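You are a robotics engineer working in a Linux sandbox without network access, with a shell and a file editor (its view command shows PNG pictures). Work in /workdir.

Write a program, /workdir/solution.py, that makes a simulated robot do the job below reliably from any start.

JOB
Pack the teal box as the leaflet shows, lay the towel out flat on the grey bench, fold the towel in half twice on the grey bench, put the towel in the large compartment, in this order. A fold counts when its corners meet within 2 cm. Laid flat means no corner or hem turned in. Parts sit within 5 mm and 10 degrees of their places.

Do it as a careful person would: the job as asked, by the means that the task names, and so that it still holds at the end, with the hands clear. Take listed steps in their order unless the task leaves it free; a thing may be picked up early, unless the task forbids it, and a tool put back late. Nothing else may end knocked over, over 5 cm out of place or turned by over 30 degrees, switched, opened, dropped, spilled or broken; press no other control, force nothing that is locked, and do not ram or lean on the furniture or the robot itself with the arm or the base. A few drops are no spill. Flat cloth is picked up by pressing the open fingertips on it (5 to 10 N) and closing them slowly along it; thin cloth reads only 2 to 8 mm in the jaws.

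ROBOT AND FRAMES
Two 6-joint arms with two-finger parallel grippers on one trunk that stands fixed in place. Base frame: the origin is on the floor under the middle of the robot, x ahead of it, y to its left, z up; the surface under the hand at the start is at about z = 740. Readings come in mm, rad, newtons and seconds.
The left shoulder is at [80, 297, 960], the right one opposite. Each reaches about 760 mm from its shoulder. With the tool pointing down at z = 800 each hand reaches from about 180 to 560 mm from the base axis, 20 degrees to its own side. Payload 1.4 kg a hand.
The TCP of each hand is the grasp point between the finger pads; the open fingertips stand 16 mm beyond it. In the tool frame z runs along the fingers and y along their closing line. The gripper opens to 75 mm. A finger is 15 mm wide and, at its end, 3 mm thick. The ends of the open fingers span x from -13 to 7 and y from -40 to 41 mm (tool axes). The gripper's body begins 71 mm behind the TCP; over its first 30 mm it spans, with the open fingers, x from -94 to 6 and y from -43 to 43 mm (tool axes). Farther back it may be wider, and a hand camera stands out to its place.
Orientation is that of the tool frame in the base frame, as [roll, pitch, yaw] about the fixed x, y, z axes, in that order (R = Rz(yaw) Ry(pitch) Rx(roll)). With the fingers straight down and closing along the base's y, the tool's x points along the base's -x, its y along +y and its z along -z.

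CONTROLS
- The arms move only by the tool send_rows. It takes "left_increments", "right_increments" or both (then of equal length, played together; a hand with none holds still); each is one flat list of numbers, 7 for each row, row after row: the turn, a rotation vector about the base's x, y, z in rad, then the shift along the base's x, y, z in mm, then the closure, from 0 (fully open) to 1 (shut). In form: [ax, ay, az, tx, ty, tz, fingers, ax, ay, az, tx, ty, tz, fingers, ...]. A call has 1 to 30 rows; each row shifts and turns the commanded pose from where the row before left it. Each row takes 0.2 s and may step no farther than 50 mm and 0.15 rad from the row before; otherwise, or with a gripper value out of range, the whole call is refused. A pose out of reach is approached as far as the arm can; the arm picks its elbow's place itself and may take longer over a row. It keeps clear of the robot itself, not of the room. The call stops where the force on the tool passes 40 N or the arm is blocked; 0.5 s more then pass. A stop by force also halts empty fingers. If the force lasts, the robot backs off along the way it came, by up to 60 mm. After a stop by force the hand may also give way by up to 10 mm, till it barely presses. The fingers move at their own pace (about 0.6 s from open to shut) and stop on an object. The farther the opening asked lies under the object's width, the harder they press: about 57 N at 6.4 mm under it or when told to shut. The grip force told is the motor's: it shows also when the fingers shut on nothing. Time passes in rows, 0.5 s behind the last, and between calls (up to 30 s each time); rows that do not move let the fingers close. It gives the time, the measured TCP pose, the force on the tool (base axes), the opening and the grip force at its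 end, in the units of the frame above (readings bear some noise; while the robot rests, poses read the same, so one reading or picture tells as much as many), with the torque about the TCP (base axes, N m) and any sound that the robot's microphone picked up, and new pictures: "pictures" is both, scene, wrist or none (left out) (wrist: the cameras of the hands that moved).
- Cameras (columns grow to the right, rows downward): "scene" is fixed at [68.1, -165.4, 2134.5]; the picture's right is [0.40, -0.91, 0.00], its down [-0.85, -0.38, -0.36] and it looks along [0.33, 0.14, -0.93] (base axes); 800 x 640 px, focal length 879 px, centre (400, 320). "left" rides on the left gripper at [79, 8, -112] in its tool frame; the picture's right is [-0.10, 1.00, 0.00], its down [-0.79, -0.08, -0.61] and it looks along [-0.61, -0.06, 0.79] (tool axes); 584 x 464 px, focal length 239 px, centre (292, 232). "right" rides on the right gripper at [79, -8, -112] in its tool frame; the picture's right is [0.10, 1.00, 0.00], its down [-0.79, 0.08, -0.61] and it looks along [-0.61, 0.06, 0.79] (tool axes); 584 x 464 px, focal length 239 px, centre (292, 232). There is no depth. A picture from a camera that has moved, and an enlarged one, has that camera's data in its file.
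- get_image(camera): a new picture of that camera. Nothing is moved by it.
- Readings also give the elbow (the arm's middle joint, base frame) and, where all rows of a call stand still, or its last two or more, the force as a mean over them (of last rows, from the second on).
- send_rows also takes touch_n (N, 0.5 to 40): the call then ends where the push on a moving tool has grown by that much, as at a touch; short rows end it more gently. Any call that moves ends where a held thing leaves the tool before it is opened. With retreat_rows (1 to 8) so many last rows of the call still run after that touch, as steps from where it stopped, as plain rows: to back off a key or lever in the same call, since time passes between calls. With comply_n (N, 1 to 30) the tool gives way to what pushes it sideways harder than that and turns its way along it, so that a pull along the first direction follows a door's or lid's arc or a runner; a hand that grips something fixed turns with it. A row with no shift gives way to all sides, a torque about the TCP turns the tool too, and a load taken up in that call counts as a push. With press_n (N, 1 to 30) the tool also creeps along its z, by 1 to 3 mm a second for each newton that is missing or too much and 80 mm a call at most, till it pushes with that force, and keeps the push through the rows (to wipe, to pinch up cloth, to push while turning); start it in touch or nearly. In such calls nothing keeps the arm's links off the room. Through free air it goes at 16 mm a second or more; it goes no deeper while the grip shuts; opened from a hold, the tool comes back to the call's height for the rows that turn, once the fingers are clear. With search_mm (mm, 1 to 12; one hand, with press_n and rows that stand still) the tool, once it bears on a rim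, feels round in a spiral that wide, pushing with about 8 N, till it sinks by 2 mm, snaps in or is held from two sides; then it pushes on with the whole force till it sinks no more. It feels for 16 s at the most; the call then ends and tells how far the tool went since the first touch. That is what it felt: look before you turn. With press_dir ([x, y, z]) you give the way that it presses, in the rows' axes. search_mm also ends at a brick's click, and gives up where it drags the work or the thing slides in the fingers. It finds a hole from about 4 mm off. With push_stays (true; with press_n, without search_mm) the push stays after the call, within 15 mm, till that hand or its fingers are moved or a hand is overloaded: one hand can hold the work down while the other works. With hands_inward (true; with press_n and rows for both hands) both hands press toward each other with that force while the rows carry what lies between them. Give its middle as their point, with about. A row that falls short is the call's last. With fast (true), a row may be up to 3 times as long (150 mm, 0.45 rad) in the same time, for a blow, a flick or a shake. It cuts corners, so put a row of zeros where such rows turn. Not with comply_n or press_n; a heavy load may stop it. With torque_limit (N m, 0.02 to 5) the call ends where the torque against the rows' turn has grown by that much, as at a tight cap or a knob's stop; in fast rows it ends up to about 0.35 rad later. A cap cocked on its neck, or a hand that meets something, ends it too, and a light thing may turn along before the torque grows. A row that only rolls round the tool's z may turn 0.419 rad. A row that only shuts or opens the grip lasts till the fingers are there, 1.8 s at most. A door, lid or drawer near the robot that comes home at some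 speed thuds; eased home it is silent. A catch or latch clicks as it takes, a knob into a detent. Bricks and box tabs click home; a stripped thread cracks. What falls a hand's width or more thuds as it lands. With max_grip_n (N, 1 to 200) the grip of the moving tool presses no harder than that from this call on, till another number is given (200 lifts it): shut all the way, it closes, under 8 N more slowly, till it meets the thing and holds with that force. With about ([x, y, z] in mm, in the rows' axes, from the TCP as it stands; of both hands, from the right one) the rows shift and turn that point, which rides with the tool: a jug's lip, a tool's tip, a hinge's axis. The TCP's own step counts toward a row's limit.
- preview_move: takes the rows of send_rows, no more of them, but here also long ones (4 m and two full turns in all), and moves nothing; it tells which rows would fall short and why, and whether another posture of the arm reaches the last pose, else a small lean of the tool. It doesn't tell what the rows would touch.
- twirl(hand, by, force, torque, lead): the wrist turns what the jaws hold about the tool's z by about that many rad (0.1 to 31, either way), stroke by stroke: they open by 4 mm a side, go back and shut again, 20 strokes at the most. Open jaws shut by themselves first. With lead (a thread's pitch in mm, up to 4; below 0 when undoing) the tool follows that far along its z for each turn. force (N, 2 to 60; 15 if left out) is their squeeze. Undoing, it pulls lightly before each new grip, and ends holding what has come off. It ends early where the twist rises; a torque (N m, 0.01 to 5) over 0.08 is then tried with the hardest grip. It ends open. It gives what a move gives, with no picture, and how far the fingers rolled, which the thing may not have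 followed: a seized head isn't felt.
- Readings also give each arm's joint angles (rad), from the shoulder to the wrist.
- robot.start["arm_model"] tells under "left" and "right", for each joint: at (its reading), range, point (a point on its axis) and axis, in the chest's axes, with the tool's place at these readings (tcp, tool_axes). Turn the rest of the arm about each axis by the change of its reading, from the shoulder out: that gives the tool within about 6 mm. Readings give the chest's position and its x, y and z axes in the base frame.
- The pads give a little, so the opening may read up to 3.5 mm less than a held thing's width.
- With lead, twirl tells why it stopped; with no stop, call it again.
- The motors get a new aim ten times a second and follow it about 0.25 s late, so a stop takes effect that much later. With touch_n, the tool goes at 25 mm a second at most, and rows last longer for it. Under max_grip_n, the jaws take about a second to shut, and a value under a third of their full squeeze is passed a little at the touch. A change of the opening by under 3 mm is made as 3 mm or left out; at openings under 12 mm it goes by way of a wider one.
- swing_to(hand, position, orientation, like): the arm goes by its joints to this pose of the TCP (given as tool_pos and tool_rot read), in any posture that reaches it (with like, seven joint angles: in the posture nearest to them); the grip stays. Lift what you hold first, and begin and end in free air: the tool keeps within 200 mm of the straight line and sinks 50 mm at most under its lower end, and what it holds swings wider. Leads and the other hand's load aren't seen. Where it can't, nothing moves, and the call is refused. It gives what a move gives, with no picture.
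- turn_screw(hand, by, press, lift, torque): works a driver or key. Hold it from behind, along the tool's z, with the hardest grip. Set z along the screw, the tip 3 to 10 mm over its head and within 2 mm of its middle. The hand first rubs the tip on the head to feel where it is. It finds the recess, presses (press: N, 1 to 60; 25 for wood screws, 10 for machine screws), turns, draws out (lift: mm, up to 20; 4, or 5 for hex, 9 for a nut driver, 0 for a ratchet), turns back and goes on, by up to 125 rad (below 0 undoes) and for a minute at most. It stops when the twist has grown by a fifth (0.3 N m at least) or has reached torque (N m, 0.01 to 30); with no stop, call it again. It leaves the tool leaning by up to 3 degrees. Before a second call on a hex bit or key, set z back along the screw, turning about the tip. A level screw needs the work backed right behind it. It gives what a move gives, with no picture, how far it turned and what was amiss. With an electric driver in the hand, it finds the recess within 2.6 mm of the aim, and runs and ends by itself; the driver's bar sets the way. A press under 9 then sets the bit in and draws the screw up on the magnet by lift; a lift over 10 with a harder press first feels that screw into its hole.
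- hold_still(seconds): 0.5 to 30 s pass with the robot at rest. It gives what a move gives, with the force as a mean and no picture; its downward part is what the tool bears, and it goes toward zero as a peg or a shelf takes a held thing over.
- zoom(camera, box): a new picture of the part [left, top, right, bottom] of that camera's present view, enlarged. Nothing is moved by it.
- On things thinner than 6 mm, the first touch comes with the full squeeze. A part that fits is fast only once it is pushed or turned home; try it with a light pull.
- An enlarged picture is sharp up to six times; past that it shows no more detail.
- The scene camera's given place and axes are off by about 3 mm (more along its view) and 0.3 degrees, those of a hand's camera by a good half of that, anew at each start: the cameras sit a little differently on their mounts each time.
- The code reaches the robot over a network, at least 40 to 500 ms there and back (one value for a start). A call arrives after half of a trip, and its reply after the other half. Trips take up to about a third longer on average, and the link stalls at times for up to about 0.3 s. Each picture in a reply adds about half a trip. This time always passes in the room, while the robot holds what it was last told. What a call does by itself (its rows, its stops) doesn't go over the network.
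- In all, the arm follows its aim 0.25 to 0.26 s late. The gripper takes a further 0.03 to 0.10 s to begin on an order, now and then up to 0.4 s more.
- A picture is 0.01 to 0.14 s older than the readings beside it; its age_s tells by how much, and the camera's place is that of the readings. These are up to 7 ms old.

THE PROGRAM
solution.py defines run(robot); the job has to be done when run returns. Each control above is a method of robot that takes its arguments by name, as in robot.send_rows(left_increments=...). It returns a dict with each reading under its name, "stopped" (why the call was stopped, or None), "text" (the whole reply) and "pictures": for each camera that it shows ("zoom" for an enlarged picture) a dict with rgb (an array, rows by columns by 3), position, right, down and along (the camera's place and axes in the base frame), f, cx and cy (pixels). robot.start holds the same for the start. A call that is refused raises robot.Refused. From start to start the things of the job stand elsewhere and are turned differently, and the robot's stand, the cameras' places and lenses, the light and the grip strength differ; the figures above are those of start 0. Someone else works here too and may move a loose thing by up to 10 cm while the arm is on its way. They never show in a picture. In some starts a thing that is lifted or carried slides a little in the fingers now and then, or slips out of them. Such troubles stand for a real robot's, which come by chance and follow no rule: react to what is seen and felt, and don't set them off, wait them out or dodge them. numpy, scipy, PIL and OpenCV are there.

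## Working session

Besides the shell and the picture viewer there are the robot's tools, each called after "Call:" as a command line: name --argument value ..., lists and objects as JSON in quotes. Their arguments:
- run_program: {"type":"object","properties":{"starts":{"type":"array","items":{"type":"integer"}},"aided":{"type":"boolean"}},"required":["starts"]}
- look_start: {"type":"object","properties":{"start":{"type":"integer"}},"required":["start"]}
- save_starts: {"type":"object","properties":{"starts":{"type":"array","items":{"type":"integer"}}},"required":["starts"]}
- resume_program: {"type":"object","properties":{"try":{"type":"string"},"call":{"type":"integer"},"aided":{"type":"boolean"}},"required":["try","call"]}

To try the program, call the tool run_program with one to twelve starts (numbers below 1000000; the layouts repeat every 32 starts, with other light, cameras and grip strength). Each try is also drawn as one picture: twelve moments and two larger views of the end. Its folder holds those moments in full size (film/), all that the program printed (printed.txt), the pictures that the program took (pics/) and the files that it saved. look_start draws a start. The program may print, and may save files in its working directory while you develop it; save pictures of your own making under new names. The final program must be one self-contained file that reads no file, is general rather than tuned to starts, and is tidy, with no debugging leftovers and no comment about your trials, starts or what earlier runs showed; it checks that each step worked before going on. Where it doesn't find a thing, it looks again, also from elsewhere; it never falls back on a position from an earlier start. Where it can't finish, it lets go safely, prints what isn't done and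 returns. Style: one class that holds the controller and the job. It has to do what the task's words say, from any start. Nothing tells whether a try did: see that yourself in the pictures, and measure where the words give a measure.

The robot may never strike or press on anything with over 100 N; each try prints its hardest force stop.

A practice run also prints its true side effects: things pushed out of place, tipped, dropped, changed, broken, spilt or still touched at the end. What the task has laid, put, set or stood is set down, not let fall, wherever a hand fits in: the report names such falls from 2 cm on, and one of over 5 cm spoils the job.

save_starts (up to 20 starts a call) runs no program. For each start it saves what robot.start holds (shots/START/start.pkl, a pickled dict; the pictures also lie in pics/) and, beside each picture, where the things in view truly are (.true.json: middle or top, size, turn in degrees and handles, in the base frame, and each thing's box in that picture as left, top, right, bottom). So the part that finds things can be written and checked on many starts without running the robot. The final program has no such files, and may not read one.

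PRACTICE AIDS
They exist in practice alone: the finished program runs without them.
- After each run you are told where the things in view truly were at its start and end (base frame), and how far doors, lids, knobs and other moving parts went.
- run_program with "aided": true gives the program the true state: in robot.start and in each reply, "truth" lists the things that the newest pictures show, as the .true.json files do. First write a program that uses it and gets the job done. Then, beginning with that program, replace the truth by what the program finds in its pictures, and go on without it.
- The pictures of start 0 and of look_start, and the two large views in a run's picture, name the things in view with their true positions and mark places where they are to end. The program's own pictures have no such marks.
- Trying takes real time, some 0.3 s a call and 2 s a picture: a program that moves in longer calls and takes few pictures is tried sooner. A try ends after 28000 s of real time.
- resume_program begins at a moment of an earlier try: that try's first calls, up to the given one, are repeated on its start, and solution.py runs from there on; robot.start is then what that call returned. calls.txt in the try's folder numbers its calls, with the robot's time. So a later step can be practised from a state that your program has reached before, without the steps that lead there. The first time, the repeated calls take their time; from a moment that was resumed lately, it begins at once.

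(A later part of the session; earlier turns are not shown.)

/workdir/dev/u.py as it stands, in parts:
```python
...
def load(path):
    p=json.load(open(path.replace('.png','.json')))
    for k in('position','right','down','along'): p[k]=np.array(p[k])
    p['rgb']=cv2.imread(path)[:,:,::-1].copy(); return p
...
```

```bash
cd /workdir; cat src/a_head.py src/d_cloth.py src/e_ctl.py; ls runs/042_start0/ov runs/042_start0/pics
```

```text
"""Pack the bath gift box, then lay out, fold and stow the towel.

Lengths are in mm and angles in rad. A pose is a 4 x 4 matrix in the base frame, as the scene
camera sees it. The arms' readings are corrected with what the hand cameras see of the box.
"""
import collections
import contextlib
import itertools
from types import SimpleNamespace as Record

import cv2
import numpy as np

DEG = np.pi / 180
UP = np.array([0.0, 0.0, 1.0])
HANDS, SIDES = ('left', 'right'), {'left': 1, 'right': -1}
BENCH = 740.0

# The robot.
OPEN, GRIP_FORCE = 75.0, {'inlay': 22.0, 'bottle': 35.0, 'soap': 35.0}
FRICTION_LAG = np.array([0.3, 1.25, 0.9, 0.85, 0.85, 0.75]) * DEG
JOINT_GIVE = np.array([0.4, 0.07, 0.04, 0.04, 0.2, 0.15])
GIVE_RANGE = np.array([0.35, 3.0, 3.0, 3.0, 0.9, 0.9]) * DEG
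STEADY = np.array([0.05, 0.06, 0.07, 0.1, 0.12, 0.2]) * DEG
PLATE_FRONT, PLATE_SIDE, PLATE_BOTTOM, PLATE_TOP = 157.0, 432.0, 795.0, 856.0
FINGER_OUTLINE = [(7, 16, 3), (-7, 16, 3), (7, 4, 5), (-13, 4, 5), (7, -10, 8), (-21, -10, 8),
                  (7, -25, 11), (-31, -25, 11), (7, -40, 14), (-45, -40, 14), (7, -55, 18),
                  (-66, -55, 18)]
HOVER, TRAVEL_HEIGHT, SPARE, HIGH_REACH = 70.0, 885.0, 14.0, 670.0
TIP = np.array([0.0, 0.0, 16.0])
# How far off the joint readings, the arm's base and the hand camera's mount may be.
ARM_DOUBT = np.r_[np.array([0.7, 0.7, 1.0, 3.0, 3.0, 3.0]) * DEG, 8, 8, 6, 1.7, 1.7, 1.7]

# The map of the bench.
MAP_CORNER, MAP_CELL, MAP_SHAPE = np.array([60.0, -750.0]), 2.5, (320, 600)

# The gift set. In the box's and the inlay's frame x points to the far wall and y to the left.
BOX_SIZE, WALL, FLOOR = (302.0, 206.0, 36.0), 3.0, 4.0
DIVIDER_X, SMALL_X, LARGE_X = 53.5, 101.5, -48.0
SIZES = {'inlay': (90.0, 197.0, 20.0), 'bottle': (26.0, 26.0, 64.0), 'soap': (24.0, 42.0, 44.0)}
BAND = 4.5
HOLE_SIZES = {'bottle': (29.0, 29.0), 'soap': (27.0, 45.0)}
LEAFLET = {
    'red': ('bottle', 21.5, -70.5),
    'green': ('bottle', 21.5, -23.5),
    'blue': ('bottle', 21.5, 23.5),
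    'orange': ('bottle', 21.5, 70.5),
    'cream': ('soap', -21.5, -63.0),
    'pink': ('soap', -21.5, 0.0),
    'purple': ('soap', -21.5, 63.0),
}
# Colours as log(red / green), log(blue / green), once the picture is white-balanced.
COLOURS = {
    'red': (0.68, 0.08), 'green': (-0.46, -0.24), 'blue': (-0.24, 0.47), 'orange': (0.58, -0.5),
    'cream': (0.065, -0.16), 'pink': (0.4, 0.15), 'purple': (0.41, 0.68), 'gold': (0.17, -0.7),
    'teal': (-0.8, 0.05), 'towel': (0.49, 0.21),
}

# The towel: its side, one layer's thickness, what it reads in the jaws, the push to pinch it.
TOWEL, LAYER, THINNEST, TWO_LAYERS, PINCH_FORCE = 300.0, 6.0, 1.5, 6.8, 7.0
# Laying it down by a hem: the share of the way gone, and the hem's height.
LAYING = [(0.0, 320), (0.05, 305), (0.23, 275), (0.46, 200), (0.71, 105), (0.88, 42), (0.96, 20),
          (1.0, 11)]
# Flat, folded once and twice: least and most size, and how far a corner may be from square.
FOLDED_SIZES = [((287, 287), (315, 315), 14), ((138, 288), (165, 316), 18),
                ((135, 135), (172, 172), 24)]


# ---------------------------------------------------------------- the towel's shape

def left_of(direction):
    return np.array([-direction[1], direction[0]])


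def towel_mask(view, corner, size, thickness):
    """The largest patch of towel on a map with 1 mm cells, less what its thickness adds."""
    like = likeness(view, 'towel')
    seen = np.minimum(*[top_view(view, like, corner, size, 1.0, BENCH + z) for z in (1, thickness)])
    seen = cv2.morphologyEx(np.uint8(seen > 0.4), cv2.MORPH_CLOSE, np.ones((5, 5)))
    count, labels, stats, _ = cv2.connectedComponentsWithStats(seen)
    return labels == (1 + stats[1:, 4].argmax() if count > 1 else -1)


def bare_bench(view, corner, size):
    """The cells of such a map that a hand camera sees to be well clear of the towel."""
    bare = np.float32((likeness(view, 'towel') < 0.2) & (view.image.mean(2) > 60))
    for frame, centre, half in view.riders:
        pixels = project(view, transform(view.pose @ frame, block_corners(centre, half)))
        cv2.fillConvexPoly(bare, cv2.convexHull(np.int32(pixels)), 0)
    return top_view(view, cv2.erode(bare, np.ones((9, 9))), corner, size, 1.0, BENCH + 3) > 0.5


def towel_shape(view, corner, size, above=None):
    """What a picture shows of the towel: its points, its outline and the rectangle around it."""
    possible = True if above is None else ~bare_bench(above, corner, size)
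    mask = towel_mask(view, corner, size, LAYER) & possible
    if mask.sum() < 0.08 * TOWEL ** 2 or mask.sum() > mask[2:-2, 2:-2].sum():
        return None
    slab = mask & towel_mask(view, corner, size, min(LAYER * TOWEL ** 2 / mask.sum(), 4 * LAYER))
    points = np.argwhere(mask) + corner
    outline = max(cv2.findContours(np.uint8(mask), cv2.RETR_EXTERNAL, cv2.CHAIN_APPROX_NONE)[0],
                  key=len)[:, 0, ::-1] + corner
    spans = np.linalg.norm(outline[::3, None] - outline[::3], axis=2)
    ends = outline[::3][list(np.unravel_index(spans.argmax(), spans.shape))]
    corners = cv2.boxPoints(cv2.minAreaRect(np.float32(np.argwhere(slab) + corner))).astype(float)
    return Record(points=points, outline=outline, centre=points.mean(0), ends=ends, corners=corners,
                  share=slab.sum() / TOWEL ** 2, span=spans.max(),
                  size=np.sort(np.linalg.norm(corners[:2] - corners[1:3], axis=1)))


def side_between(shape, a, b):
    """A side of the towel: its left and right end, and by how much the cloth misses them."""
    across, ends = left_of(unit(b - a)), np.array([a, b] if a[1] > b[1] else [b, a])
    misses = [np.linalg.norm(shape.outline - end, axis=1).min() for end in ends]
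    return Record(ends=ends, length=np.linalg.norm(b - a), miss=max(misses),
                  inward=across * np.sign(across @ (shape.centre - a)))


def sides_of(shape):
    """The sides of the rectangle around the towel."""
    return [side_between(shape, shape.corners[i - 1], shape.corners[i]) for i in range(4)]


def is_folded(shape, times):
    """Whether the towel lies neatly, folded so many times."""
    least, most, miss = FOLDED_SIZES[times]
    return (np.all((least <= shape.size) & (shape.size <= most))
            and max(side.miss for side in sides_of(shape)) < miss
            and shape.share * TOWEL ** 2 > 0.86 * shape.size.prod())


def tip_at(shape, point):
    """The tip of cloth next to a point, and the direction that leads into it."""
    point = shape.outline[np.linalg.norm(shape.outline - point, axis=1).argmin()]
    near = shape.points[np.linalg.norm(shape.points - point, axis=1) < 45]
    return Record(point=point, inward=unit(near.mean(0) - point))


def apex_of(shape):
    """The outline's farthest point from the line between its ends, and how far that is."""
    heights = np.abs((shape.outline - shape.ends[0]) @ left_of(unit(shape.ends[1] - shape.ends[0])))
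    return shape.outline[heights.argmax()], heights.max()


class Setback(Exception):
    """A step did not go as meant; the job looks at the bench again and goes on from there."""


class GiftPacker:
    def __init__(self, robot):
        self.robot, start = robot, robot.start
        self.things = {name: new_thing(name, name) for name in ('box', 'inlay')}
        self.things.update({name: new_thing(name, entry[0]) for name, entry in LEAFLET.items()})
        self.box, self.inlay = self.things['box'], self.things['inlay']
        self.scene, self.scene_lift = make_view(start['pictures']['scene']), 0.0
        self.cloth, self.ground = np.zeros((2, *MAP_SHAPE), bool)
        self.arms = {}
        for hand in HANDS:
            arm = measure_arm(start['arm_model'][hand], np.array(start['chest position']))
            vars(arm).update(hand=hand, errors=np.zeros(12), doubt=np.diag(ARM_DOUBT ** 2),
                             residual=pose(), lag=FRICTION_LAG.copy(), opening=OPEN, held=None,
                             calibrated=False)
            self.arms[hand] = arm
        self.read(start)
        for hand, arm in self.arms.items():
            arm.command = arm.q
            view = make_view(start['pictures'][hand])
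            arm.mount, arm.gains = np.linalg.inv(forward(arm, arm.q)) @ view.pose, view.gains
        self.obstacles, self.folds, self.last_grip = None, None, None
        self.tries, self.misses = collections.Counter(), 0
        self.truth = None  #dbg

    # ------------------------------------------------------------ moving

    def read(self, reply):
        self.reply = reply
        for hand, arm in self.arms.items():
            roll, pitch, yaw = reply[hand + '_tool_rot']
            turn = rotation(UP * yaw) @ rotation((0, pitch, 0)) @ rotation((roll, 0, 0))
            arm.q = inverse(arm, pose(reply[hand + '_tool_pos'], turn))
            arm.width = reply[hand + '_width']

    @staticmethod
    def modelled_tool(arm, errors):
        q = arm.q + errors[:6] - give(arm.command - arm.q)
        return shifted(forward(arm, q), errors[6:9])

    def tool(self, arm):
        """Where the tool truly is."""
        return self.modelled_tool(arm, arm.errors) @ arm.residual

    def anchor(self, arm):
        """Make the commanded pose known again, by commanding the pose that is read."""
        arm.command = arm.q
        with contextlib.suppress(self.robot.Refused):
            self.read(self.robot.swing_to(
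                hand=arm.hand, position=self.reply[arm.hand + '_tool_pos'],
                orientation=self.reply[arm.hand + '_tool_rot'],
                like=self.reply[arm.hand + '_joint angles']))

    @staticmethod
    def commands(arm, path):
        """Joint commands that run ahead of a path of true poses by what friction holds back."""
        q, commands = arm.q, []
        lead = np.clip(arm.command - q, -arm.lag - DEG, arm.lag + DEG)
        for wanted in joints_for(arm, np.array(path) @ np.linalg.inv(arm.residual)):
            step = wanted + give(lead) - q
            moving = np.abs(step) > STEADY
            loaded = lead * np.sign(step) > 0.5 * arm.lag
            far = np.minimum(np.abs(step) / (3 * DEG), 1)
            fresh = np.sign(step) * arm.lag * (0.85 + 0.15 * far)
            lead = lead + moving * np.where(loaded, far, 1) * (fresh - lead)
            q = np.where(moving, wanted + give(lead), q)
            commands.append(within_limits(arm, q + lead))
        return commands

    def rows(self, commands, rest=0):
        """The increments for each hand that play these joint commands together."""
        count = max(len(steps) for steps in commands.values())
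        rows = {hand: [] for hand in commands}
        for i in range(count + rest):
            pairs = {}
            for hand, steps in commands.items():
                arm = self.arms[hand]
                steps = [arm.command, *steps]
                pairs[hand] = [forward(arm, steps[min(k, len(steps) - 1)]) for k in (i, i + 1)]
            ways = {hand: gap(after, before) for hand, (before, after) in pairs.items()}
            parts = 1 + int(max(max(np.linalg.norm(way[:3]) / 0.148, np.linalg.norm(way[3:]) / 49.5)
                                for way in ways.values()))
            for hand, way in ways.items():
                rows[hand] += [[*way / parts, 1 - self.arms[hand].opening / OPEN]] * parts
        return {hand: np.array(listed) for hand, listed in rows.items()}

    def play(self, commands, rest, options):
        """Send the joint commands; returns whether all of them were played."""
        rows = self.rows(commands, rest)
        for first in range(0, max(len(listed) for listed in rows.values()), 30):
            self.read(self.robot.send_rows(
                **{hand + '_increments': listed[first:first + 30].ravel().tolist()
                   for hand, listed in rows.items()}, **options))
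            stopped = self.reply['stopped']
            if stopped or any('reach' in key for key in self.reply):
                self.note('halt', stopped, [v for k, v in self.reply.items() if 'reach' in k])  #dbg
                for hand in commands:
                    self.anchor(self.arms[hand])
                if stopped:
                    raise Setback(f'the arm was stopped: {stopped}')
                return False
        return True

    def drive(self, commands, rest=0, **options):
        """Play joint commands; where the arm falls a little short of one, go on with the next."""
        before = {hand: self.arms[hand].q for hand in commands}
        for _ in range(5):
            if self.play(commands, rest, options):
                break
            away = {hand: [np.linalg.norm(forward(self.arms[hand], q)[:3, 3]
                                          - forward(self.arms[hand], self.arms[hand].q)[:3, 3])
                           for q in steps] for hand, steps in commands.items()}
            if all(distances[-1] < 15 for distances in away.values()):
                return
            commands = {hand: steps[min(np.argmin(away[hand]) + 2, len(steps) - 1):]
                        for hand, steps in commands.items()}
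        else:
            raise Setback('the arm does not reach that far')
        for hand, steps in commands.items():
            arm = self.arms[hand]
            last = steps[-1] - (steps[-3] if len(steps) > 2 else before[hand])
            arm.command = steps[-1]
            lead = (arm.command - arm.q) * np.sign(last)
            sound = (np.abs(last) > DEG) & (np.abs(arm.q - before[hand]) > 3 * DEG) & (rest > 0)
            arm.lag += 0.15 * sound * np.clip(lead - arm.lag, -0.4 * DEG, 0.4 * DEG)

    def move(self, paths, rest=1, **options):
        """Take the tools along paths of true poses, given by hand."""
        self.drive({hand: self.commands(self.arms[hand], path) for hand, path in paths.items()},
                   rest, **options)

    def set_fingers(self, openings, rest=0, **options):
        for hand, opening in openings.items():
            self.arms[hand].opening = float(np.clip(opening, 0, OPEN))
        self.drive({hand: [self.arms[hand].command] for hand in openings}, rest, **options)

    def glide(self, arm, target, step=12.0):
        self.move({arm.hand: line(self.tool(arm), target, step)})

    def approach(self, arm, target, tolerance, point=(0, 0, 0), back=12 * UP, tries=4):
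        """Come down until a point that rides with the tool is right over its place.

        Friction makes the tool miss alike each time, so it comes again, aiming off by that much.
        Returns this offset.
        """
        offset = np.zeros(3)
        for attempt in range(tries):
            if attempt:
                self.move({arm.hand: line(self.tool(arm), shifted(target, offset + back), 8)}, 0)
            self.glide(arm, shifted(target, offset), 6)
            error = transform(target, point) - transform(self.tool(arm), point)
            self.note('approach', error)  #dbg
            offset = offset + 0.6 * error
            if np.linalg.norm(error * (1, 1, 0.4)) < tolerance:
                break
        return offset

    def route(self, arm, target, start=None):
        """A path to the target that rises first, crosses above the things and then comes down."""
        start = self.tool(arm) if start is None else start
        ends = [shifted(end, UP * max(TRAVEL_HEIGHT - end[2, 3], 0)) for end in (start, target)]
        a, b = joints_for(arm, ends)
        path, last = line(start, ends[0], 25), ends[0]
        for share in np.linspace(0, 1, 120)[1:-1]:
            tool = shifted(forward(arm, a + share * (b - a) + arm.errors[:6]), arm.errors[6:9])
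            tool[2, 3] = max(tool[2, 3], TRAVEL_HEIGHT)
            tool[0, 3] = min(tool[0, 3], max(ends[0][0, 3], ends[1][0, 3], 450))
            if len(line(last, tool, 36, 0.105)) > 1:
                path.append(last := tool)
        return path + [ends[1]] + line(ends[1], target, 20)

    def travel(self, targets):
        for hand in targets:
            self.arms[hand].residual = pose()
        self.move({hand: self.route(self.arms[hand], target) for hand, target in targets.items()})

    def park(self, hands=HANDS):
        """Swing the arms out to the sides, clear of the scene camera's view of the work."""
        targets = {}
        for hand in hands:
            arm = self.arms[hand]
            yaw = np.sign(arm.base[1]) * 75 * DEG
            spot = transform(level_pose(*arm.base[:2], 0, yaw), (300, 0, 960))
            if np.linalg.norm(self.tool(arm)[:3, 3] - spot) > 60:
                targets[hand] = tool_pose(spot, yaw, 10 * DEG)
        if targets:
            self.travel(targets)

    def feasible(self, arm, path):
        """Whether the robot itself finds every pose of the path in reach."""
        poses = [forward(arm, within_limits(arm, q)) for q in [arm.command, *joints_for(arm, path)]]
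        rows = [value for before, after in zip(poses, poses[1:])
                for value in (*gap(after, before), 1 - arm.opening / OPEN)]
        reply = self.robot.preview_move(**{arm.hand + '_increments': [float(v) for v in rows]})
        self.note('preview', reply['text'][:400])  #dbg
        return 'fall short' not in reply['text']

    def note(self, *words):  #dbg
        with open('log.txt', 'a') as f:  #dbg
            print(f"{self.reply['t']:.0f}", *[np.round(w, 2) if isinstance(w, (np.ndarray, float, np.floating)) or (isinstance(w, list) and w and isinstance(w[0], float)) else w for w in words], file=f)  #dbg
runs/042_start0/ov:
0663.8t.jpg
0671.1lh.jpg
0671.1rh.jpg
0703.4t.jpg
0709.9t.jpg
0729.3t.jpg
0735.9lh.jpg
0735.9rh.jpg
0772.8t.jpg

runs/042_start0/pics:
387_zoom.json
387_zoom.png
388_scene.json
388_scene.png
389_zoom.json
389_zoom.png
391_left.json
391_left.png
392_right.json
392_right.png
404_zoom.json
404_zoom.png
406_zoom.json
406_zoom.png
412_zoom.json
412_zoom.png
414_left.json
414_left.png
415_right.json
415_right.png
428_zoom.json
428_zoom.png
```

```bash
cd /workdir; diff /tmp/src_040/h_towel.py src/h_towel.py | head -220; cat dev/st.py dev/om.py; ls runs | tail -40
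```

```text
6c6
<         and the y at which the towel is folded."""
---
>         and the y at which the towel is laid out and folded."""
9c9
<                       lane=np.clip(0, y - 445, y - 360), fold=min(y - 275, 60))
---
>                       lane=np.clip(0, y - 465, y - 360), fold=np.clip(-50, y - 510, y - 330))
11a12,13
>         """The towel's shape. To a slanting scene camera raised cloth looks larger than it is, so
>         a hand camera then looks from above as well."""
12a15,23
>         area, above = self.work_area(), None
>         middle = np.array([area.near + 150, area.lane, BENCH])
>         if unit(self.scene.pose[:3, 3] - middle)[2] < 0.85:
>             arm = self.arms['right' if self.scene.pose[1, 3] > area.lane else 'left']
>             self.travel({arm.hand: self.hand_pose(arm, middle + (-60, 0.3 * arm.base[1], 340), 0, 20,
>                                                   upright=10)})
>             above = self.hand_view(arm, arm.gains)
>             self.csnap(arm)  #dbg
>             self.park()
15c26
<         shape = (towel_shape(view, corner, tuple(size))
---
>         shape = (towel_shape(view, corner, tuple(size), above)
91c102
<         if found is None or np.linalg.norm(found - guess) > 50:
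---
>         if found is None or len(outward) == 2 and np.linalg.norm(found - guess) > 50:
217,218c228,229
<         hand = 'left' if (shape.centre if awkward else tip.point)[1] > 0 else 'right'
<         arm, sign, x = self.arms[hand], SIDES[hand], area.near + 140
---
>         hand = 'left' if (shape.centre if awkward else tip.point)[1] > area.lane / 2 else 'right'
>         arm, sign, x = self.arms[hand], SIDES[hand], area.near + 120
226c237,239
<         here = self.tip(arm)
---
>         reach = np.sqrt(HIGH_REACH ** 2 - (x - arm.base[0]) ** 2)
>         start = area.lane - sign * min(235, reach - abs(arm.base[1] - area.lane))
>         end, here = area.lane + sign * 215, self.tip(arm)
228,229c241,242
<         places += [(x, area.lane + sign * y, BENCH + z)
<                    for y, z in ((-130, 450), (-160, 400), (85, 95), (200, 10))]
---
>         places += [(x, start + share * (end - start), BENCH + z) for share, z in (
>             (0.02, 440), (0.02, 412), (0.27, 365), (0.6, 220), (0.88, 60), (1, 10))]
250,251c263,267
<     def lay_open(self, span, inward, freedom):
<         """Lift the towel by the hem that is held and lay it down, drawing it over the bench."""
---
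>     def lay_open(self, span, inward, freedom, comb=False):
>         """Lift the towel by the hem that is held and lay it down, drawing it over the bench.
> 
>         To comb it, it is first drawn the other way, face down, so that a flap on top falls open.
>         """
253,261c269,278
<         across = np.subtract(*map(self.tip, self.arms.values()))[:2]
<         if left_of(inward) @ across > 0:
<             start, end = min(area.near + 300, area.far - 70), area.near + 12
<         else:
<             start, end = max(area.near + 10, PLATE_FRONT + 110), area.near + 312
<         self.lift_hem(span, area.fold, start, turns, freedom)
<         places = [(end + share * (start - end), BENCH + z) for share, z in (
<             (1, 270), (0.74, 210), (0.38, 95), (0.16, 38), (0.05, 20), (0, 11))]
<         self.carry(self.hem_way(span, area.fold, places, turns, freedom), 16)
---
>         ways = [(min(area.near + 335, area.far - 20), area.near + 12),
>                 (max(area.near - 25, PLATE_FRONT + 60), min(area.near + 312, area.far - 25))]
>         if left_of(inward) @ np.subtract(*map(self.tip, self.arms.values()))[:2] < 0:
>             ways.reverse()
>         laying, combing = ([(start + share * (end - start), BENCH + z) for share, z in LAYING]
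>                            for start, end in ways)
>         places = combing[:6] + [(combing[6][0], BENCH + 150)] + laying if comb else laying
>         self.lift_hem(span, area.fold, places[0][0], turns, freedom)
>         if comb: self.sketch(tag='hang'); self.carry(self.hem_way(span, area.fold, places[1:6], turns, freedom), 18); self.sketch(tag='comb'); places = places[5:]  #dbg
>         self.carry(self.hem_way(span, area.fold, places[1:], turns, freedom), 18)
263a281,291
>     def open_triangle(self, shape, apex):
>         """Take a side of the triangle by its very edge, so as to catch one layer at the apex."""
>         sides = [side_between(shape, end, apex) for end in shape.ends]
>         sides.sort(key=lambda side: abs(side.length - TOWEL) - 100 * abs(side.inward[0]))
>         side = sides[self.tries['triangle'] % 2 if abs(sides[1].inward[0]) > 0.55 else 0]
>         self.tries['triangle'] += 1
>         span = self.take_hem(side, 20)
>         if self.arms[HANDS[np.linalg.norm(side.ends - apex, axis=1).argmin()]].width > TWO_LAYERS:
>             raise Setback('the fingers caught two layers')
>         self.lay_open(span, side.inward, 20, comb=True)
> 
267,268c295,297
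<         tries, across = self.tries, np.ptp(shape.ends[:, 1]) > 200
<         if shape.share > 0.68 and tries['open'] < 4:
---
>         tries, mostly_open = self.tries, shape.share > 0.68
>         stretched = shape.span > 375 and not mostly_open
>         if mostly_open and tries['open'] < 5:
272a302
>             self.note('ACT', 'open%d%s' % (np.sign(side.inward[0]), 'p' * int(side.miss >= 22)))  #dbg
274c304
<                 self.lay_open(self.take_hem(side, 20), side.inward, 20)
---
>                 self.lay_open(self.take_hem(side, 20), side.inward, 20, comb=shape.share < 0.8)
277,284c307,312
<                 self.lay_open(264, side.inward, 180)
<         elif shape.span > 375 and height > 160 and tries['triangle'] < 3:
<             # Only the layer that reaches farther is caught at the very edge.
<             sides = [side_between(shape, end, apex) for end in shape.ends]
<             side = min(sides, key=lambda side: abs(side.length - TOWEL) - 100 * abs(side.inward[0]))
<             tries['triangle'] += 1
<             self.lay_open(self.take_hem(side, 20), side.inward, 20)
<         elif shape.span > 375 and across and tries['diagonal'] < 2:
---
>                 self.lay_open(264, side.inward, 180, comb=shape.share < 0.8)
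>         elif stretched and height > 160 and tries['triangle'] < 4:
>             self.note('ACT', 'tri')  #dbg
>             self.open_triangle(shape, apex)
>         elif (stretched and np.ptp(shape.ends[:, 1]) > 200 and tries['diagonal'] < 2
>               and tries['triangle'] < 2):
285a314
>             self.note('ACT', 'diag')  #dbg
287a317
>             self.note('ACT', 'draw')  #dbg
295,298c325,328
<         self.lift_hem(span, y, x + 20)
<         self.carry(self.hem_way(span, y, [(x, BENCH + 280), (x + 115, BENCH + 237), (x + 215, BENCH + 175),
<                                           (x + 300, BENCH + 90), (x + 235, BENCH + 95),
<                                           (x + 180, BENCH + 74)]), 15)
---
>         self.lift_hem(span, y, x)
>         places = [(x + ahead, BENCH + z) for ahead, z in (
>             (10, 305), (60, 272), (125, 232), (215, 175), (300, 90), (235, 95), (180, 74))]
>         self.carry(self.hem_way(span, y, places), 15)
301c331
<         middle, along = np.mean(corners, 0) + (0, 5), unit(corners[0] - corners[1])
---
>         middle, along = np.mean(corners, 0) - (0, 2), unit(corners[0] - corners[1])
328,329c358,359
<         """Turn the right end of the folded towel over onto its left end."""
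<         arm = self.arms['left']
---
>         """Turn the left end of the folded towel over onto its right end."""
>         arm = self.arms['right']
331,333c361,363
<         right, left = sorted(ends, key=lambda side: -side.inward[1])
<         inward, along = right.inward, -left_of(right.inward)
<         aside, depth = self.take_edge(arm, right, 2, 48.0)
---
>         left, right = sorted(ends, key=lambda side: side.inward[1])
>         inward, along = left.inward, left_of(left.inward)
>         aside, depth = self.take_edge(arm, left, 2, 48.0)
335,336c365,366
<         start, corner = self.tip(arm)[:2], min(left.ends, key=lambda end: end[0])
<         offset = (aside + 6) * along - (depth - 8) * inward
---
>         start, corner = self.tip(arm)[:2], min(right.ends, key=lambda end: end[0])
>         offset = (aside + 6) * along - (depth - 3) * inward
342c372
<         self.carry(arc([(0.07, 32, 0), (0.3, 75, -7), (0.5, 90, -15), (0.78, 75, -22)]), 12)
---
>         self.carry(arc([(0.07, 32, 0), (0.3, 75, 7), (0.5, 90, 15), (0.78, 75, 22)]), 12)
344,345c374
<         self.carry(arc([(0.92, 55, -25), (1, 38, -25)]), 8)
<         self.sketch(tag='z2')  #dbg
---
>         self.carry(arc([(0.92, 55, 25), (1, 38, 25)]), 8)
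346a376,377
>         outer = self.corner_seen(arm, corner, [-along, inward], 2 * LAYER) - corner
>         self.note('OUTER', outer @ along, outer @ inward)  #dbg
349c380,383
<         """Carry the folded towel by its spine, like a book, and lay it in the large compartment."""
---
>         """Draw the folded towel by its spine over the box's wall into the large compartment.
> 
>         All layers trail taut behind the fingers, so they stay in line.
>         """
351c385
<         side = max(sides_of(shape), key=lambda side: side.inward[1])
---
>         side = min(sides_of(shape), key=lambda side: side.inward[1])
354d387
<         self.csnap(arm)  #dbg
356,358c389,391
<         way = [self.hand_pose(arm, here + (*(ahead * side.inward), z), heading(-left_of(side.inward)))
<                for ahead, z in ((3, 35), (40, 115), (90, 205))]
<         end = self.box.pose @ pose((LARGE_X + aside - side.length / 2, -55, FLOOR))
---
>         way = [self.hand_pose(arm, here + (*(ahead * side.inward), z), heading(left_of(side.inward)))
>                for ahead, z in ((0, 35), (-20, 75))]
>         end = self.box.pose @ pose((LARGE_X + aside + 5 - side.length / 2, 0, FLOOR))
360,365c393,395
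<                 for y, z in ((125, 205), (122, 150), (90, 125), (45, 95), (13, 55), (0, 26))]
<         self.carry({arm.hand: way[:4]})
<         self.sketch(tag='hang'); self.csnap(arm)  #dbg
<         self.carry({arm.hand: way[4:7]}, 8)  #dbg
<         self.sketch(tag='mid'); self.csnap(arm)  #dbg
<         self.carry({arm.hand: way[7:]}, 8)
---
>                 for y, z in ((-190, 95), (-90, 105), (-30, 95), (15, 65), (38, 42), (52, 26))]
>         self.carry({arm.hand: way[:4]}, 10); self.sketch(tag='wall'); self.csnap(arm); way = way[4:]  #dbg
>         self.carry({arm.hand: way}, 10)
"""st.py runprefix: per-step summary"""
import sys,glob,re,ast,numpy as np
for d in sorted(glob.glob('/workdir/runs/'+sys.argv[1]+'*')):
    out=[];sh=None;T=None
    try: L=open(d+'/log.txt').read().split('\n')
    except: continue
    for i,l in enumerate(L):
        w=l.split(' ',2)
        if len(w)<3: continue
        if w[1]=='SHAPE':
            m=re.match(r'([\d.]+) \[ ?(\d+)\. +(\d+)\.\] D(\d+) (\[.*\]) (\d+)',w[2]); sh,a,b,D,miss,h=m.groups(); miss=max(eval(miss))
            m=re.match(r'\d+ TOWEL (\[\[.*\]\]) ([\d.]+)',L[i+1]); e=''
            if m:
                c=np.array(eval(m[1]))[:,:2]; dd=np.linalg.norm(c[:,None]-c,axis=2)
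                if .4<float(sh)<.6 and int(b)<330 and int(a)<180: e=' e%d'%np.sort(dd,1)[:,1].max()
                if float(sh)<.3 and int(b)<200: e=' E%d'%dd.max()
            out.append(f'\n' if False else f'| {w[0]} {sh[1:]} {a}x{b} m{miss}{e}')
        if w[1]=='ACT': out.append(w[2])
        if w[1]=='STEP' and w[2][0]!='N': out.append('F'+w[2][0])
        if w[1]=='SETBACK': out.append('!'+w[2][-28:] if 'stopped' not in w[2] else '!'+w[2][35:75])
    print(d[-11:],' '.join(out))
"""om.py run cols width [t0 t1 [suffix regex]] -> t.jpg of ov/*.jpg"""
import sys,glob,cv2,numpy as np,os,re
a=sys.argv; d=sorted(glob.glob('/workdir/runs/'+a[1]+'*'))[-1]; cols,w=int(a[2]),int(a[3])
fs=sorted(glob.glob(d+'/ov/*.jpg')); t0,t1=(float(a[4]),float(a[5])) if len(a)>5 else (0,1e9); pat=a[6] if len(a)>6 else '[a-z]'
fs=[f for f in fs if t0<=float(re.match(r'\d+\.?\d*',os.path.basename(f))[0])<=t1 and re.search(pat+r'\.jpg',f)]
ims=[cv2.resize(cv2.imread(f),(w,int(w*.68)),interpolation=cv2.INTER_AREA) for f in fs]
while len(ims)%cols: ims.append(ims[0]*0)
cv2.imwrite('/workdir/dev/t.jpg',np.vstack([np.hstack(ims[i:i+cols]) for i in range(0,len(ims),cols)]),[1,88]); print(d,len(fs))
017_start31
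018_start0
018_start13
018_start30
018_start31
019_start2
019_start27
019_start30
019_start31
019_start9
020_start0
021_start0
022_start0
023_start0
024_start0
025_start0
026_start0
027_start0
028_start0
029_start0
030_start0
031_start0
032_start0
033_start0
034_start0
035_start0
036_start1
036_start13
036_start16
036_start2
036_start27
036_start30
036_start31
036_start9
037_start0
038_start0
039_start0
040_start0
041_start0
042_start0
```

```bash
cd /workdir; python dev/om.py 042 3 620; python dev/st.py 036; python dev/st.py 03[3-9]_start0; python dev/st.py 04
```

```text
/workdir/runs/042_start0 9
/036_start1 !no hand reaches the purple !no hand reaches the purple !no hand reaches the purple !no hand reaches the purple !no hand reaches the purple !no hand reaches the purple !no hand reaches the purple !no hand reaches the purple !no hand reaches the purple !no hand reaches the purple !no hand reaches the purple
036_start13 ! 9 (left hand): the held thing left the  | 658 .24 158x230 m92 | 698 .32 132x347 m101 | 750 .28 126x316 m65 | 788 .32 149x317 m68 | 834 .44 173x317 m86 e161 | 877 .44 170x308 m75 e86 | 931 .37 174x292 m62 | 972 .45 171x306 m57 e63 | 1020 .57 194x377 m89 | 1072 .45 210x401 m143 | 1124 .90 292x297 m34 | 1177 .94 297x298 m30 | 1228 .95 298x298 m11 F0 | 1291 .49 149x301 m6 e8 F1 | 1341 .25 153x155 m10 E16 F2 | 1388 .23 153x156 m15 E46 | 1430 .19 133x156 m26 E89 | 1473 .20 141x167 m40 E135 | 1518 .43 164x326 m63 e104 | 1559 .32 129x342 m90 | 1600 .35 127x343 m62 | 1654 .41 158x368 m107 | 1705 .51 225x376 m136 | 1762 .95 297x299 m23 | 1811 .92 295x302 m18 | 1866 .99 300x302 m6 F0 | 1933 .49 150x303 m7 e10 F1 | 1976 .24 147x154 m7 E13 F2 | 2020 .24 151x156 m15 E59 | 2061 .34 149x267 m53 | 2103 .43 205x319 m126 | 2145 .33 137x306 m56 | 2184 .49 161x340 m45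 | 2228 .48 182x385 m87 !gers did not catch the towel | 2275 .48 182x385 m90 | 2329 .44 205x394 m133 | 2386 .85 296x301 m62 | 2435 .86 271x302 m15 | 2493 .87 267x300 m7 | 2542 .91 279x304 m13 | 2592 .91 285x303 m19 | 2642 .92 292x301 m26 | 2692 .94 297x299 m32 | 2734 .43 165x356 m108 | 2774 .31 144x301 m72
036_start16 !y does not go into its place ! 8 (left hand): the held thing left the  | 639 .21 147x230 m71 | 678 .29 138x302 m47 | 716 .34 137x318 m37 | 761 .40 166x308 m79 | 797 .34 146x306 m45 | 833 .35 170x255 m87 | 876 .31 123x302 m28 | 912 .41 184x262 m53 | 957 .29 136x287 m54 | 999 .39 148x350 m64 | 1049 .32 138x324 m60 | 1086 .40 141x399 m87 | 1132 .49 204x427 m151 | 1184 .50 210x418 m146 | 1223 .89 282x301 m13 | 1264 .95 296x301 m11 F0 | 1318 .48 151x300 m8 e14 F1 | 1361 .23 146x161 m20 E34 F2 | 1399 .22 150x153 m16 E93
/036_start2 ! 7 (left hand): the held thing left the  | 469 .20 140x223 m78 | 504 .32 155x289 m77 | 545 .28 136x274 m53 | 583 .42 215x285 m99 | 617 .30 132x308 m76 | 656 .42 143x357 m64 | 696 .39 182x336 m115 | 732 .36 126x393 m85 | 776 .46 193x422 m140 | 824 .94 298x299 m13 F0 | 880 .48 150x300 m8 e17 F1 | 916 .24 145x157 m9 E15 F2 | 952 .23 145x156 m21 E54
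036_start27 | 546 .18 133x209 m68 | 589 .35 146x316 m53 | 629 .55 202x370 m87 | 675 .44 203x404 m142 | 725 .45 204x395 m141 | 773 .47 277x292 m189 | 821 .84 287x289 m17 | 878 .95 297x300 m7 F0 | 932 .48 147x300 m5 e13 F1 | 978 .24 145x159 m8 E14 F2 | 1024 .25 157x176 m29 E44 | 1064 .19 120x184 m41 E133 | 1104 .24 116x292 m70 | 1147 .29 140x281 m53 | 1190 .35 166x258 m82 | 1235 .34 163x248 m74 | 1280 .31 136x267 m56 | 1325 .32 160x257 m67 | 1373 .30 140x319 m72 | 1421 .37 156x348 m75 | 1463 .53 212x307 m96 | 1507 .42 143x381 m68 | 1555 .44 208x399 m139 | 1606 .44 198x406 m143 | 1663 .45 199x401 m140 | 1716 .45 199x400 m139 | 1764 .51 294x300 m206 | 1812 .41 174x331 m98 | 1852 .39 186x272 m92 | 1901 .38 159x326 m95 | 1944 .28 147x266 m72 | 1994 .45 175x333 m75 | 2033 .48 201x352 m146 | 2083 .42 195x398 m138 | 2137 .93 298x298 m20 | 2189 .92 291x304 m24 !gers did not catch the towel | 2228 .95 298x300 m17 | 2275 .98 299x302 m7 F0 | 2330 .49 149x305 m7 e14 F1 | 2374 .24 146x156 m8 E18 F2 | 2420 .26 142x211 m48 | 2458 .26 152x205 m55 | 2509 .40 204x281 m89 | 2548 .39 151x367 m91 | 2591 .28 134x315 m80
036_start30 !e does not go into its place !e does not go into its place !e does not go into its place !e does not go into its place | 881 .29 176x215 m47 | 916 .34 146x353 m71 !he towel is not where it was | 937 .34 146x351 m71 !he towel is not where it was | 958 .34 146x352 m72 | 1000 .40 166x368 m84 !he towel is not where it was | 1018 .40 166x367 m84 !he towel is not where it was | 1036 .40 166x367 m84 !he towel is not where it was | 1054 .40 166x367 m84 | 1099 .33 150x335 m81 | 1141 .34 139x341 m67 | 1183 .37 150x340 m95 | 1219 .46 177x404 m127 | 1267 .42 202x402 m145 | 1314 .45 263x300 m167 | 1366 .46 200x396 m137 | 1403 .46 201x394 m140 | 1451 .46 205x417 m152 | 1490 .54 208x405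 m115 | 1537 .97 301x309 m18 | 1579 .81 258x343 m46 | 1627 .90 297x302 m36 | 1678 .94 299x301 m29 | 1720 .90 293x299 m18 | 1763 .78 255x350 m55 !he towel is not where it was | 1776 .78 255x350 m55 !he towel is not where it was | 1794 .78 255x349 m54 !he towel is not where it was | 1812 .78 255x349 m54 !he towel is not where it was | 1830 .78 255x350 m56 !he towel is not where it was | 1848 .78 255x350 m55 !he towel is not where it was | 1866 .78 255x349 m54 | 1904 .21 147x168 m18 E85 | 1946 .26 143x255 m83 !he towel is not where it was | 1962 .26 143x254 m84 | 1999 .30 198x215 m89 | 2042 .27 99x344 m49 | 2084 .28 118x367 m73 | 2130 .45 195x411 m136 | 2175 .46 201x418 m144 | 2222 .46 203x409 m145 | 2263 .45 206x400 m142 | 2313 .44 196x421 m144 | 2354 .40 176x377 m90 | 2398 .48 205x418 m143 | 2446 .86 283x312 m28 | 2488 .82 268x338 m42
036_start31 | 456 .20 132x231 m76 | 497 .27 126x262 m49 | 538 .20 121x239 m45 | 576 .42 149x345 m69 | 617 .42 170x320 m97 e152 | 655 .51 198x348 m88 | 700 .45 172x327 m108 e175 | 745 .61 286x293 m135 | 791 .82 280x297 m43 | 834 .82 269x295 m43 | 884 .82 269x298 m37 | 929 .84 272x297 m34 | 978 .82 269x298 m43 | 1022 .83 271x298 m44 | 1072 .83 268x297 m39 | 1122 .48 206x402 m141 | 1168 .48 204x405 m141 | 1210 .31 134x390 m104 | 1257 .52 208x422 m146 | 1318 .52 271x322 m176 | 1360 .52 270x326 m175 | 1406 .51 270x323 m175 | 1462 .52 208x425 m146 | 1506 .43 161x402 m116 | 1551 .43 171x419 m125 | 1600 .44 167x419 m122 | 1644 .29 122x367 m70 | 1686 .37 125x382 m62 | 1735 .46 193x423 m137 | 1780 .94 294x300 m12 F0 !he towel is not where it was | 1835 .49 164x307 m20 e52 | 1877 .30 141x296 m61 | 1916 .34 161x336 m88 | 1956 .37 124x382 m69 | 2003 .50 207x425 m145 | 2053 .88 276x301 m13 | 2102 .85 270x302 m17 !gers did not catch the towel | 2141 .85 266x297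 m13 | 2186 .87 273x301 m20 | 2231 .87 272x301 m17 | 2282 .79 255x305 m19 | 2329 .82 253x301 m14 | 2379 .46 199x398 m145 | 2425 .47 191x419 m146 | 2475 .95 297x305 m20
/036_start9 | 550 .24 149x222 m65 | 588 .25 143x245 m56 | 628 .36 176x277 m98 | 671 .39 148x374 m80 | 722 .43 188x390 m124 | 772 .47 205x409 m138 | 822 .47 204x407 m138 | 868 .47 203x410 m140 | 921 .46 191x412 m136 | 964 .33 132x386 m91 | 1006 .46 184x404 m124 | 1060 .46 201x405 m142 | 1109 .46 200x401 m138 | 1164 .46 202x396 m136 | 1217 .47 201x408 m140 | 1264 .42 193x389 m129 | 1311 .47 200x401 m136 | 1360 .47 204x406 m137 | 1406 .60 260x301 m105 | 1452 .81 269x299 m35 | 1498 .84 296x299 m38 | 1550 .88 290x299 m30 | 1597 .91 291x297 m14 F0 | 1658 .47 147x307 m15 e10 F1 | 1697 .24 150x152 m18 E25 F2 | 1740 .24 160x182 m37 E146 | 1777 .28 184x185 m28 E160 ! arm does not reach that far | 1808 .28 184x184 m28 E160 | 1845 .22 126x257 m58 | 1883 .25 129x280 m56 | 1924 .25 148x241 m59 | 1978 .36 155x272 m41 | 2024 .51 170x374 m62 | 2067 .43 193x390 m130 | 2116 .45 203x385 m136 | 2166 .46 207x390 m142 | 2220 .46 207x389 m140 | 2267 .45 207x400 m142 | 2309 .33 134x357 m51 | 2351 .42 170x342 m108 | 2392 .34 138x345 m82 | 2445 .39 169x357 m119 !he towel is not where it was | 2464 .39 169x356 m120 !he towel is not where it was | 2487 .39 169x356 m120 | 2525 .45 189x352 m127
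/033_start0 
/034_start0 | 796 .93 292x297 m9 F0 | 852 .48 149x297 m7 e8 F1 | 894 .23 147x150 m7 E18 F2 | 933 .21 149x153 m20 E23
/035_start0 | 502 .23 157x228 m95 ! 6 (right hand): the held thing left the | 544 .25 167x234 m98 !gers did not catch the towel | 577 .26 167x240 m103 | 616 .39 158x390 m112 | 664 .53 282x316 m187 | 710 .51 283x295 m155 ! 1 (left hand): the arm was blocked (arm | 737 .51 283x295 m155 | 784 .51 211x417 m138 | 822 .49 189x383 m107 | 864 .47 279x291 m187 | 918 .86 286x301 m26 | 963 .97 298x298 m7 F0 | 1010 .48 148x300 m5 e10
/037_start0 | 894 .23 147x150 m9 E18 F2 | 943 .19 125x195 m43 E166
/038_start0 | 894 .23 147x150 m9 E18 F2 | 936 .23 148x149 m11 E21
/039_start0 | 664 .53 282x316 m187 | 698 .45 222x334 m135 | 734 .46 217x345 m137 | 773 .36 211x261 m83
/040_start0 | 758 .50 234x287 m134
/041_start0 | 796 .93 292x297 m9 F0 | 848 .48 149x298 m6 e7 F1 | 883 .24 146x152 m6 E13 F2 | 926 .23 146x147 m6 E15
/042_start0 | 664 .53 282x316 m187 tri | 729 .80 256x303 m21 open1 | 773 .81 253x301 m19
```

View /workdir/dev/t.jpg

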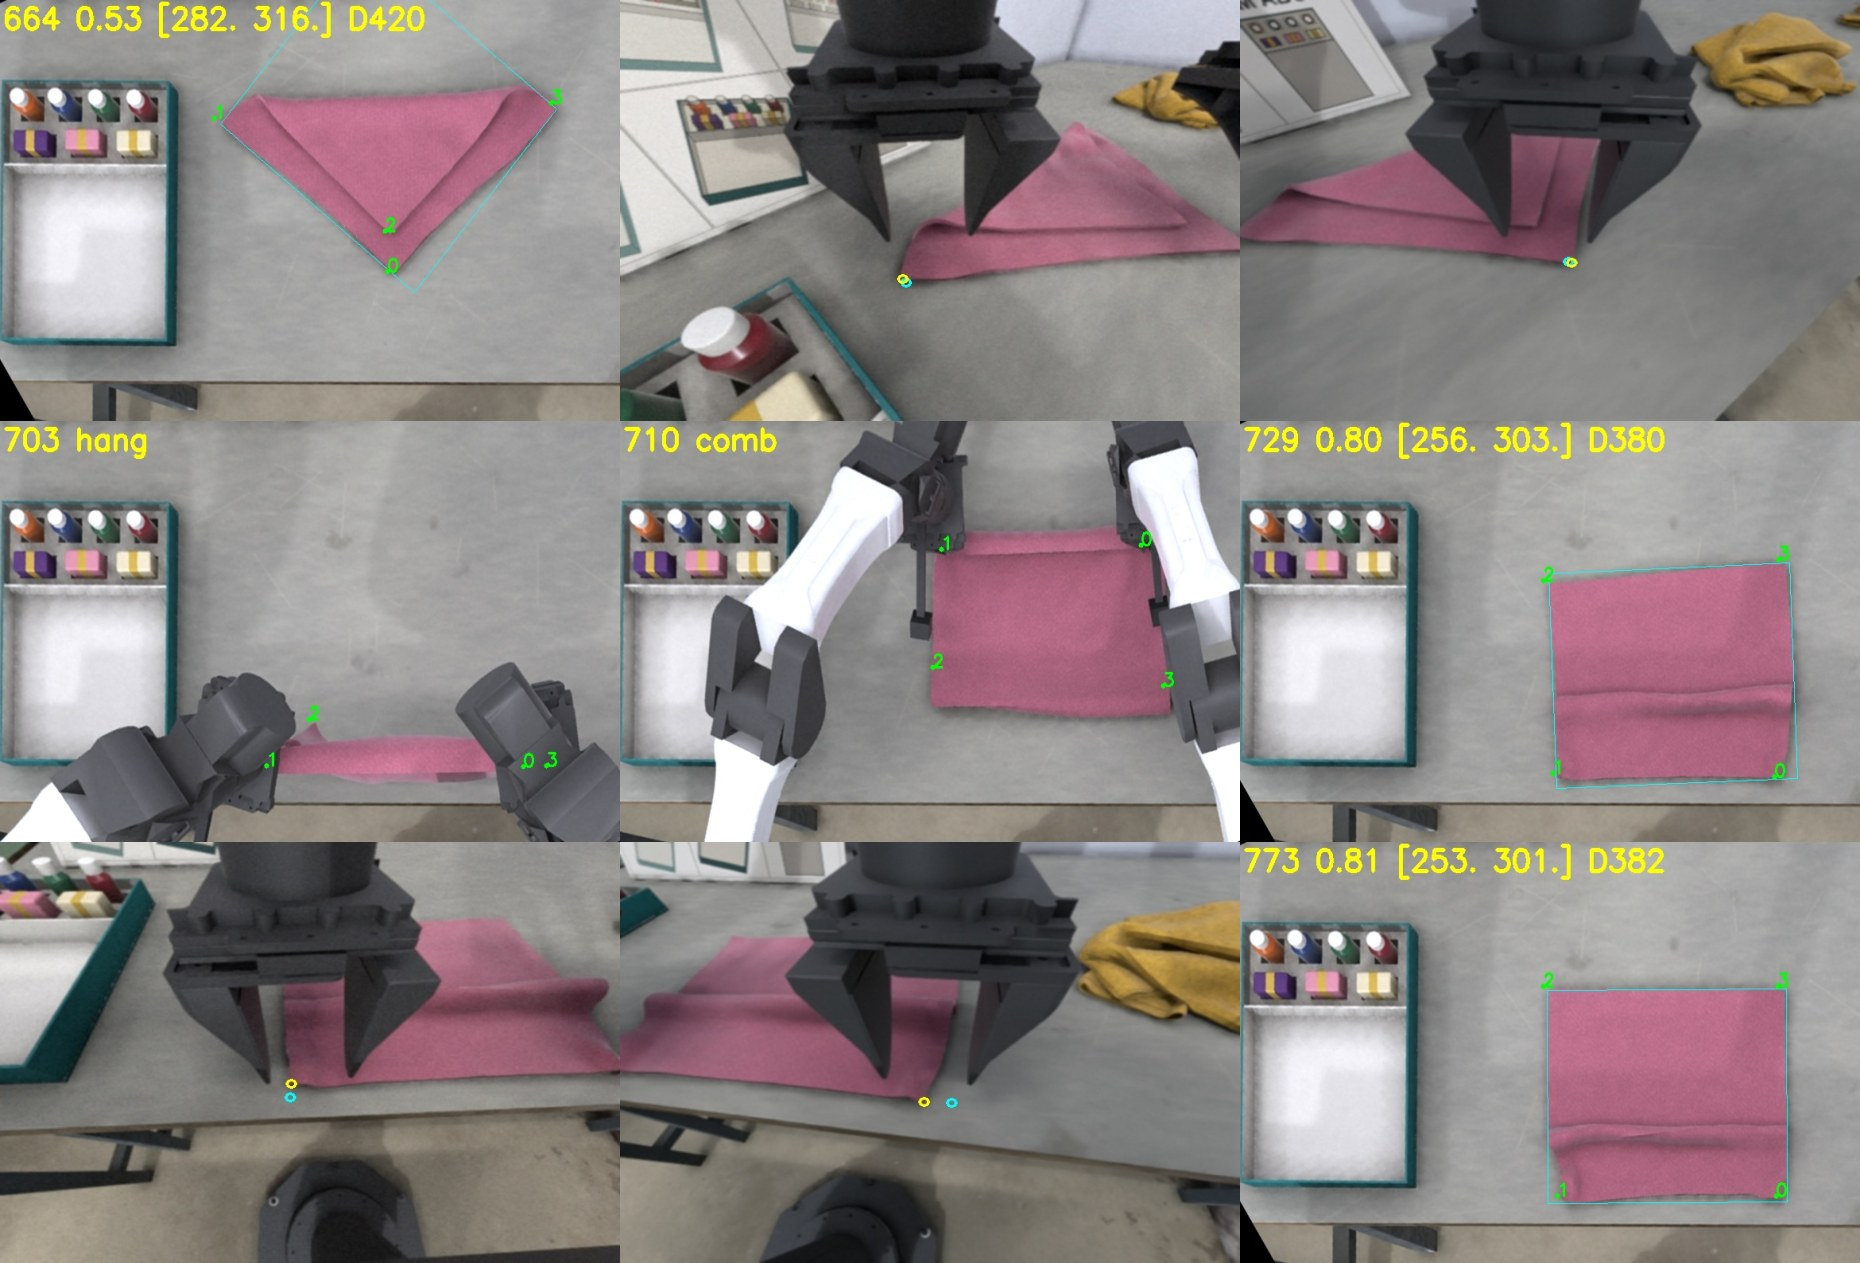

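```bash
cd /workdir; ls shots | head -40 | tr '\n' ' '; python - <<'E'
import json,glob,numpy as np
f=sorted(glob.glob('/workdir/shots/0/pics/*scene*.true.json'))
print(f)
d=json.load(open(f[0])); 
L=d if isinstance(d,list) else d.get('things',d)
for t in L: print({k:v for k,v in t.items() if k not in('box',)} if True else '')
E
```

```text
0 1 10 11 12 13 14 15 16 17 18 19 2 20 21 22 23 24 25 26 27 28 29 3 30 31 4 5 6 7 8 9 ['/workdir/shots/0/pics/000_scene.true.json']
{'name': 'foam inlay', 'centre': [635.0, 134.0, 750.0], 'size': [197.0, 90.0, 20.0], 'yaw': 85.0, 'tilt': 0, 'foot_top_z': [740.0, 760.0]}
{'name': 'orange lotion bottle', 'centre': [376.0, 214.0, 772.0], 'size': [26.0, 26.0, 64.0], 'yaw': 136.0, 'tilt': 0, 'foot_top_z': [740.0, 804.0]}
{'name': 'blue lotion bottle', 'centre': [534.0, 235.0, 772.0], 'size': [26.0, 26.0, 64.0], 'yaw': -24.0, 'tilt': 0, 'foot_top_z': [740.0, 804.0]}
{'name': 'green lotion bottle', 'centre': [272.0, 22.0, 772.0], 'size': [26.0, 26.0, 64.0], 'yaw': -104.0, 'tilt': 0, 'foot_top_z': [740.0, 804.0]}
{'name': 'red lotion bottle', 'centre': [483.0, 174.0, 772.0], 'size': [26.0, 26.0, 64.0], 'yaw': 137.0, 'tilt': 0, 'foot_top_z': [740.0, 804.0]}
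{'name': 'purple wrapped soap', 'centre': [333.0, 145.0, 762.0], 'size': [42.0, 24.0, 44.0], 'yaw': 62.0, 'tilt': 0, 'foot_top_z': [740.0, 784.0]}
{'name': 'pink wrapped soap', 'centre': [491.0, 114.0, 762.0], 'size': [42.0, 24.0, 44.0], 'yaw': 138.0, 'tilt': 0, 'foot_top_z': [740.0, 784.0]}
{'name': 'cream wrapped soap', 'centre': [290.0, 210.0, 762.0], 'size': [42.0, 24.0, 44.0], 'yaw': 22.0, 'tilt': 0, 'foot_top_z': [740.0, 784.0]}
{'name': 'towel', 'centre': [428.0, -43.0, 762.0], 'corners': [[365.0, 23.0, 766.0], [333.0, -156.0, 744.0], [538.0, -64.0, 750.0], [455.0, 34.0, 743.0]], 'top_z': 795.0, 'own_corners': [[413.0, 33.0, 766.0], [473.0, -33.0, 743.0], [455.0, 34.0, 743.0], [333.0, -156.0, 744.0]], 'lies_open': 0.27}
{'name': 'grey bench', 'top': [595.0, -230.0, 740.0], 'size': [1500.0, 680.0], 'yaw': -90.0}
{'name': 'large compartment', 'top': [392.0, 380.0, 744.0], 'size': [198.0, 198.0], 'yaw': -90.0}
{'name': 'teal box', 'centre': [440.0, 380.0, 758.0], 'size': [206.0, 302.0, 36.0], 'yaw': -90.0, 'tilt': 0, 'foot_top_z': [740.0, 776.0]}
{'name': 'pink sample box', 'centre': [445.0, 605.0, 748.0], 'size': [60.0, 40.0, 17.0], 'yaw': 0.0, 'tilt': 0, 'foot_top_z': [740.0, 757.0]}
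{'name': 'white mailer right inner wall', 'centre': [310.0, 621.0, 741.0], 'handles': [[310.0, 598.0, 741.0]], 'moves': 'turns', 'axis': [-1.0, 0.0, 0.0], 'pivot': [310.0, 652.0, 741.0], 'now': 0.0, 'shut_open': [90.0, 0.0]}
```

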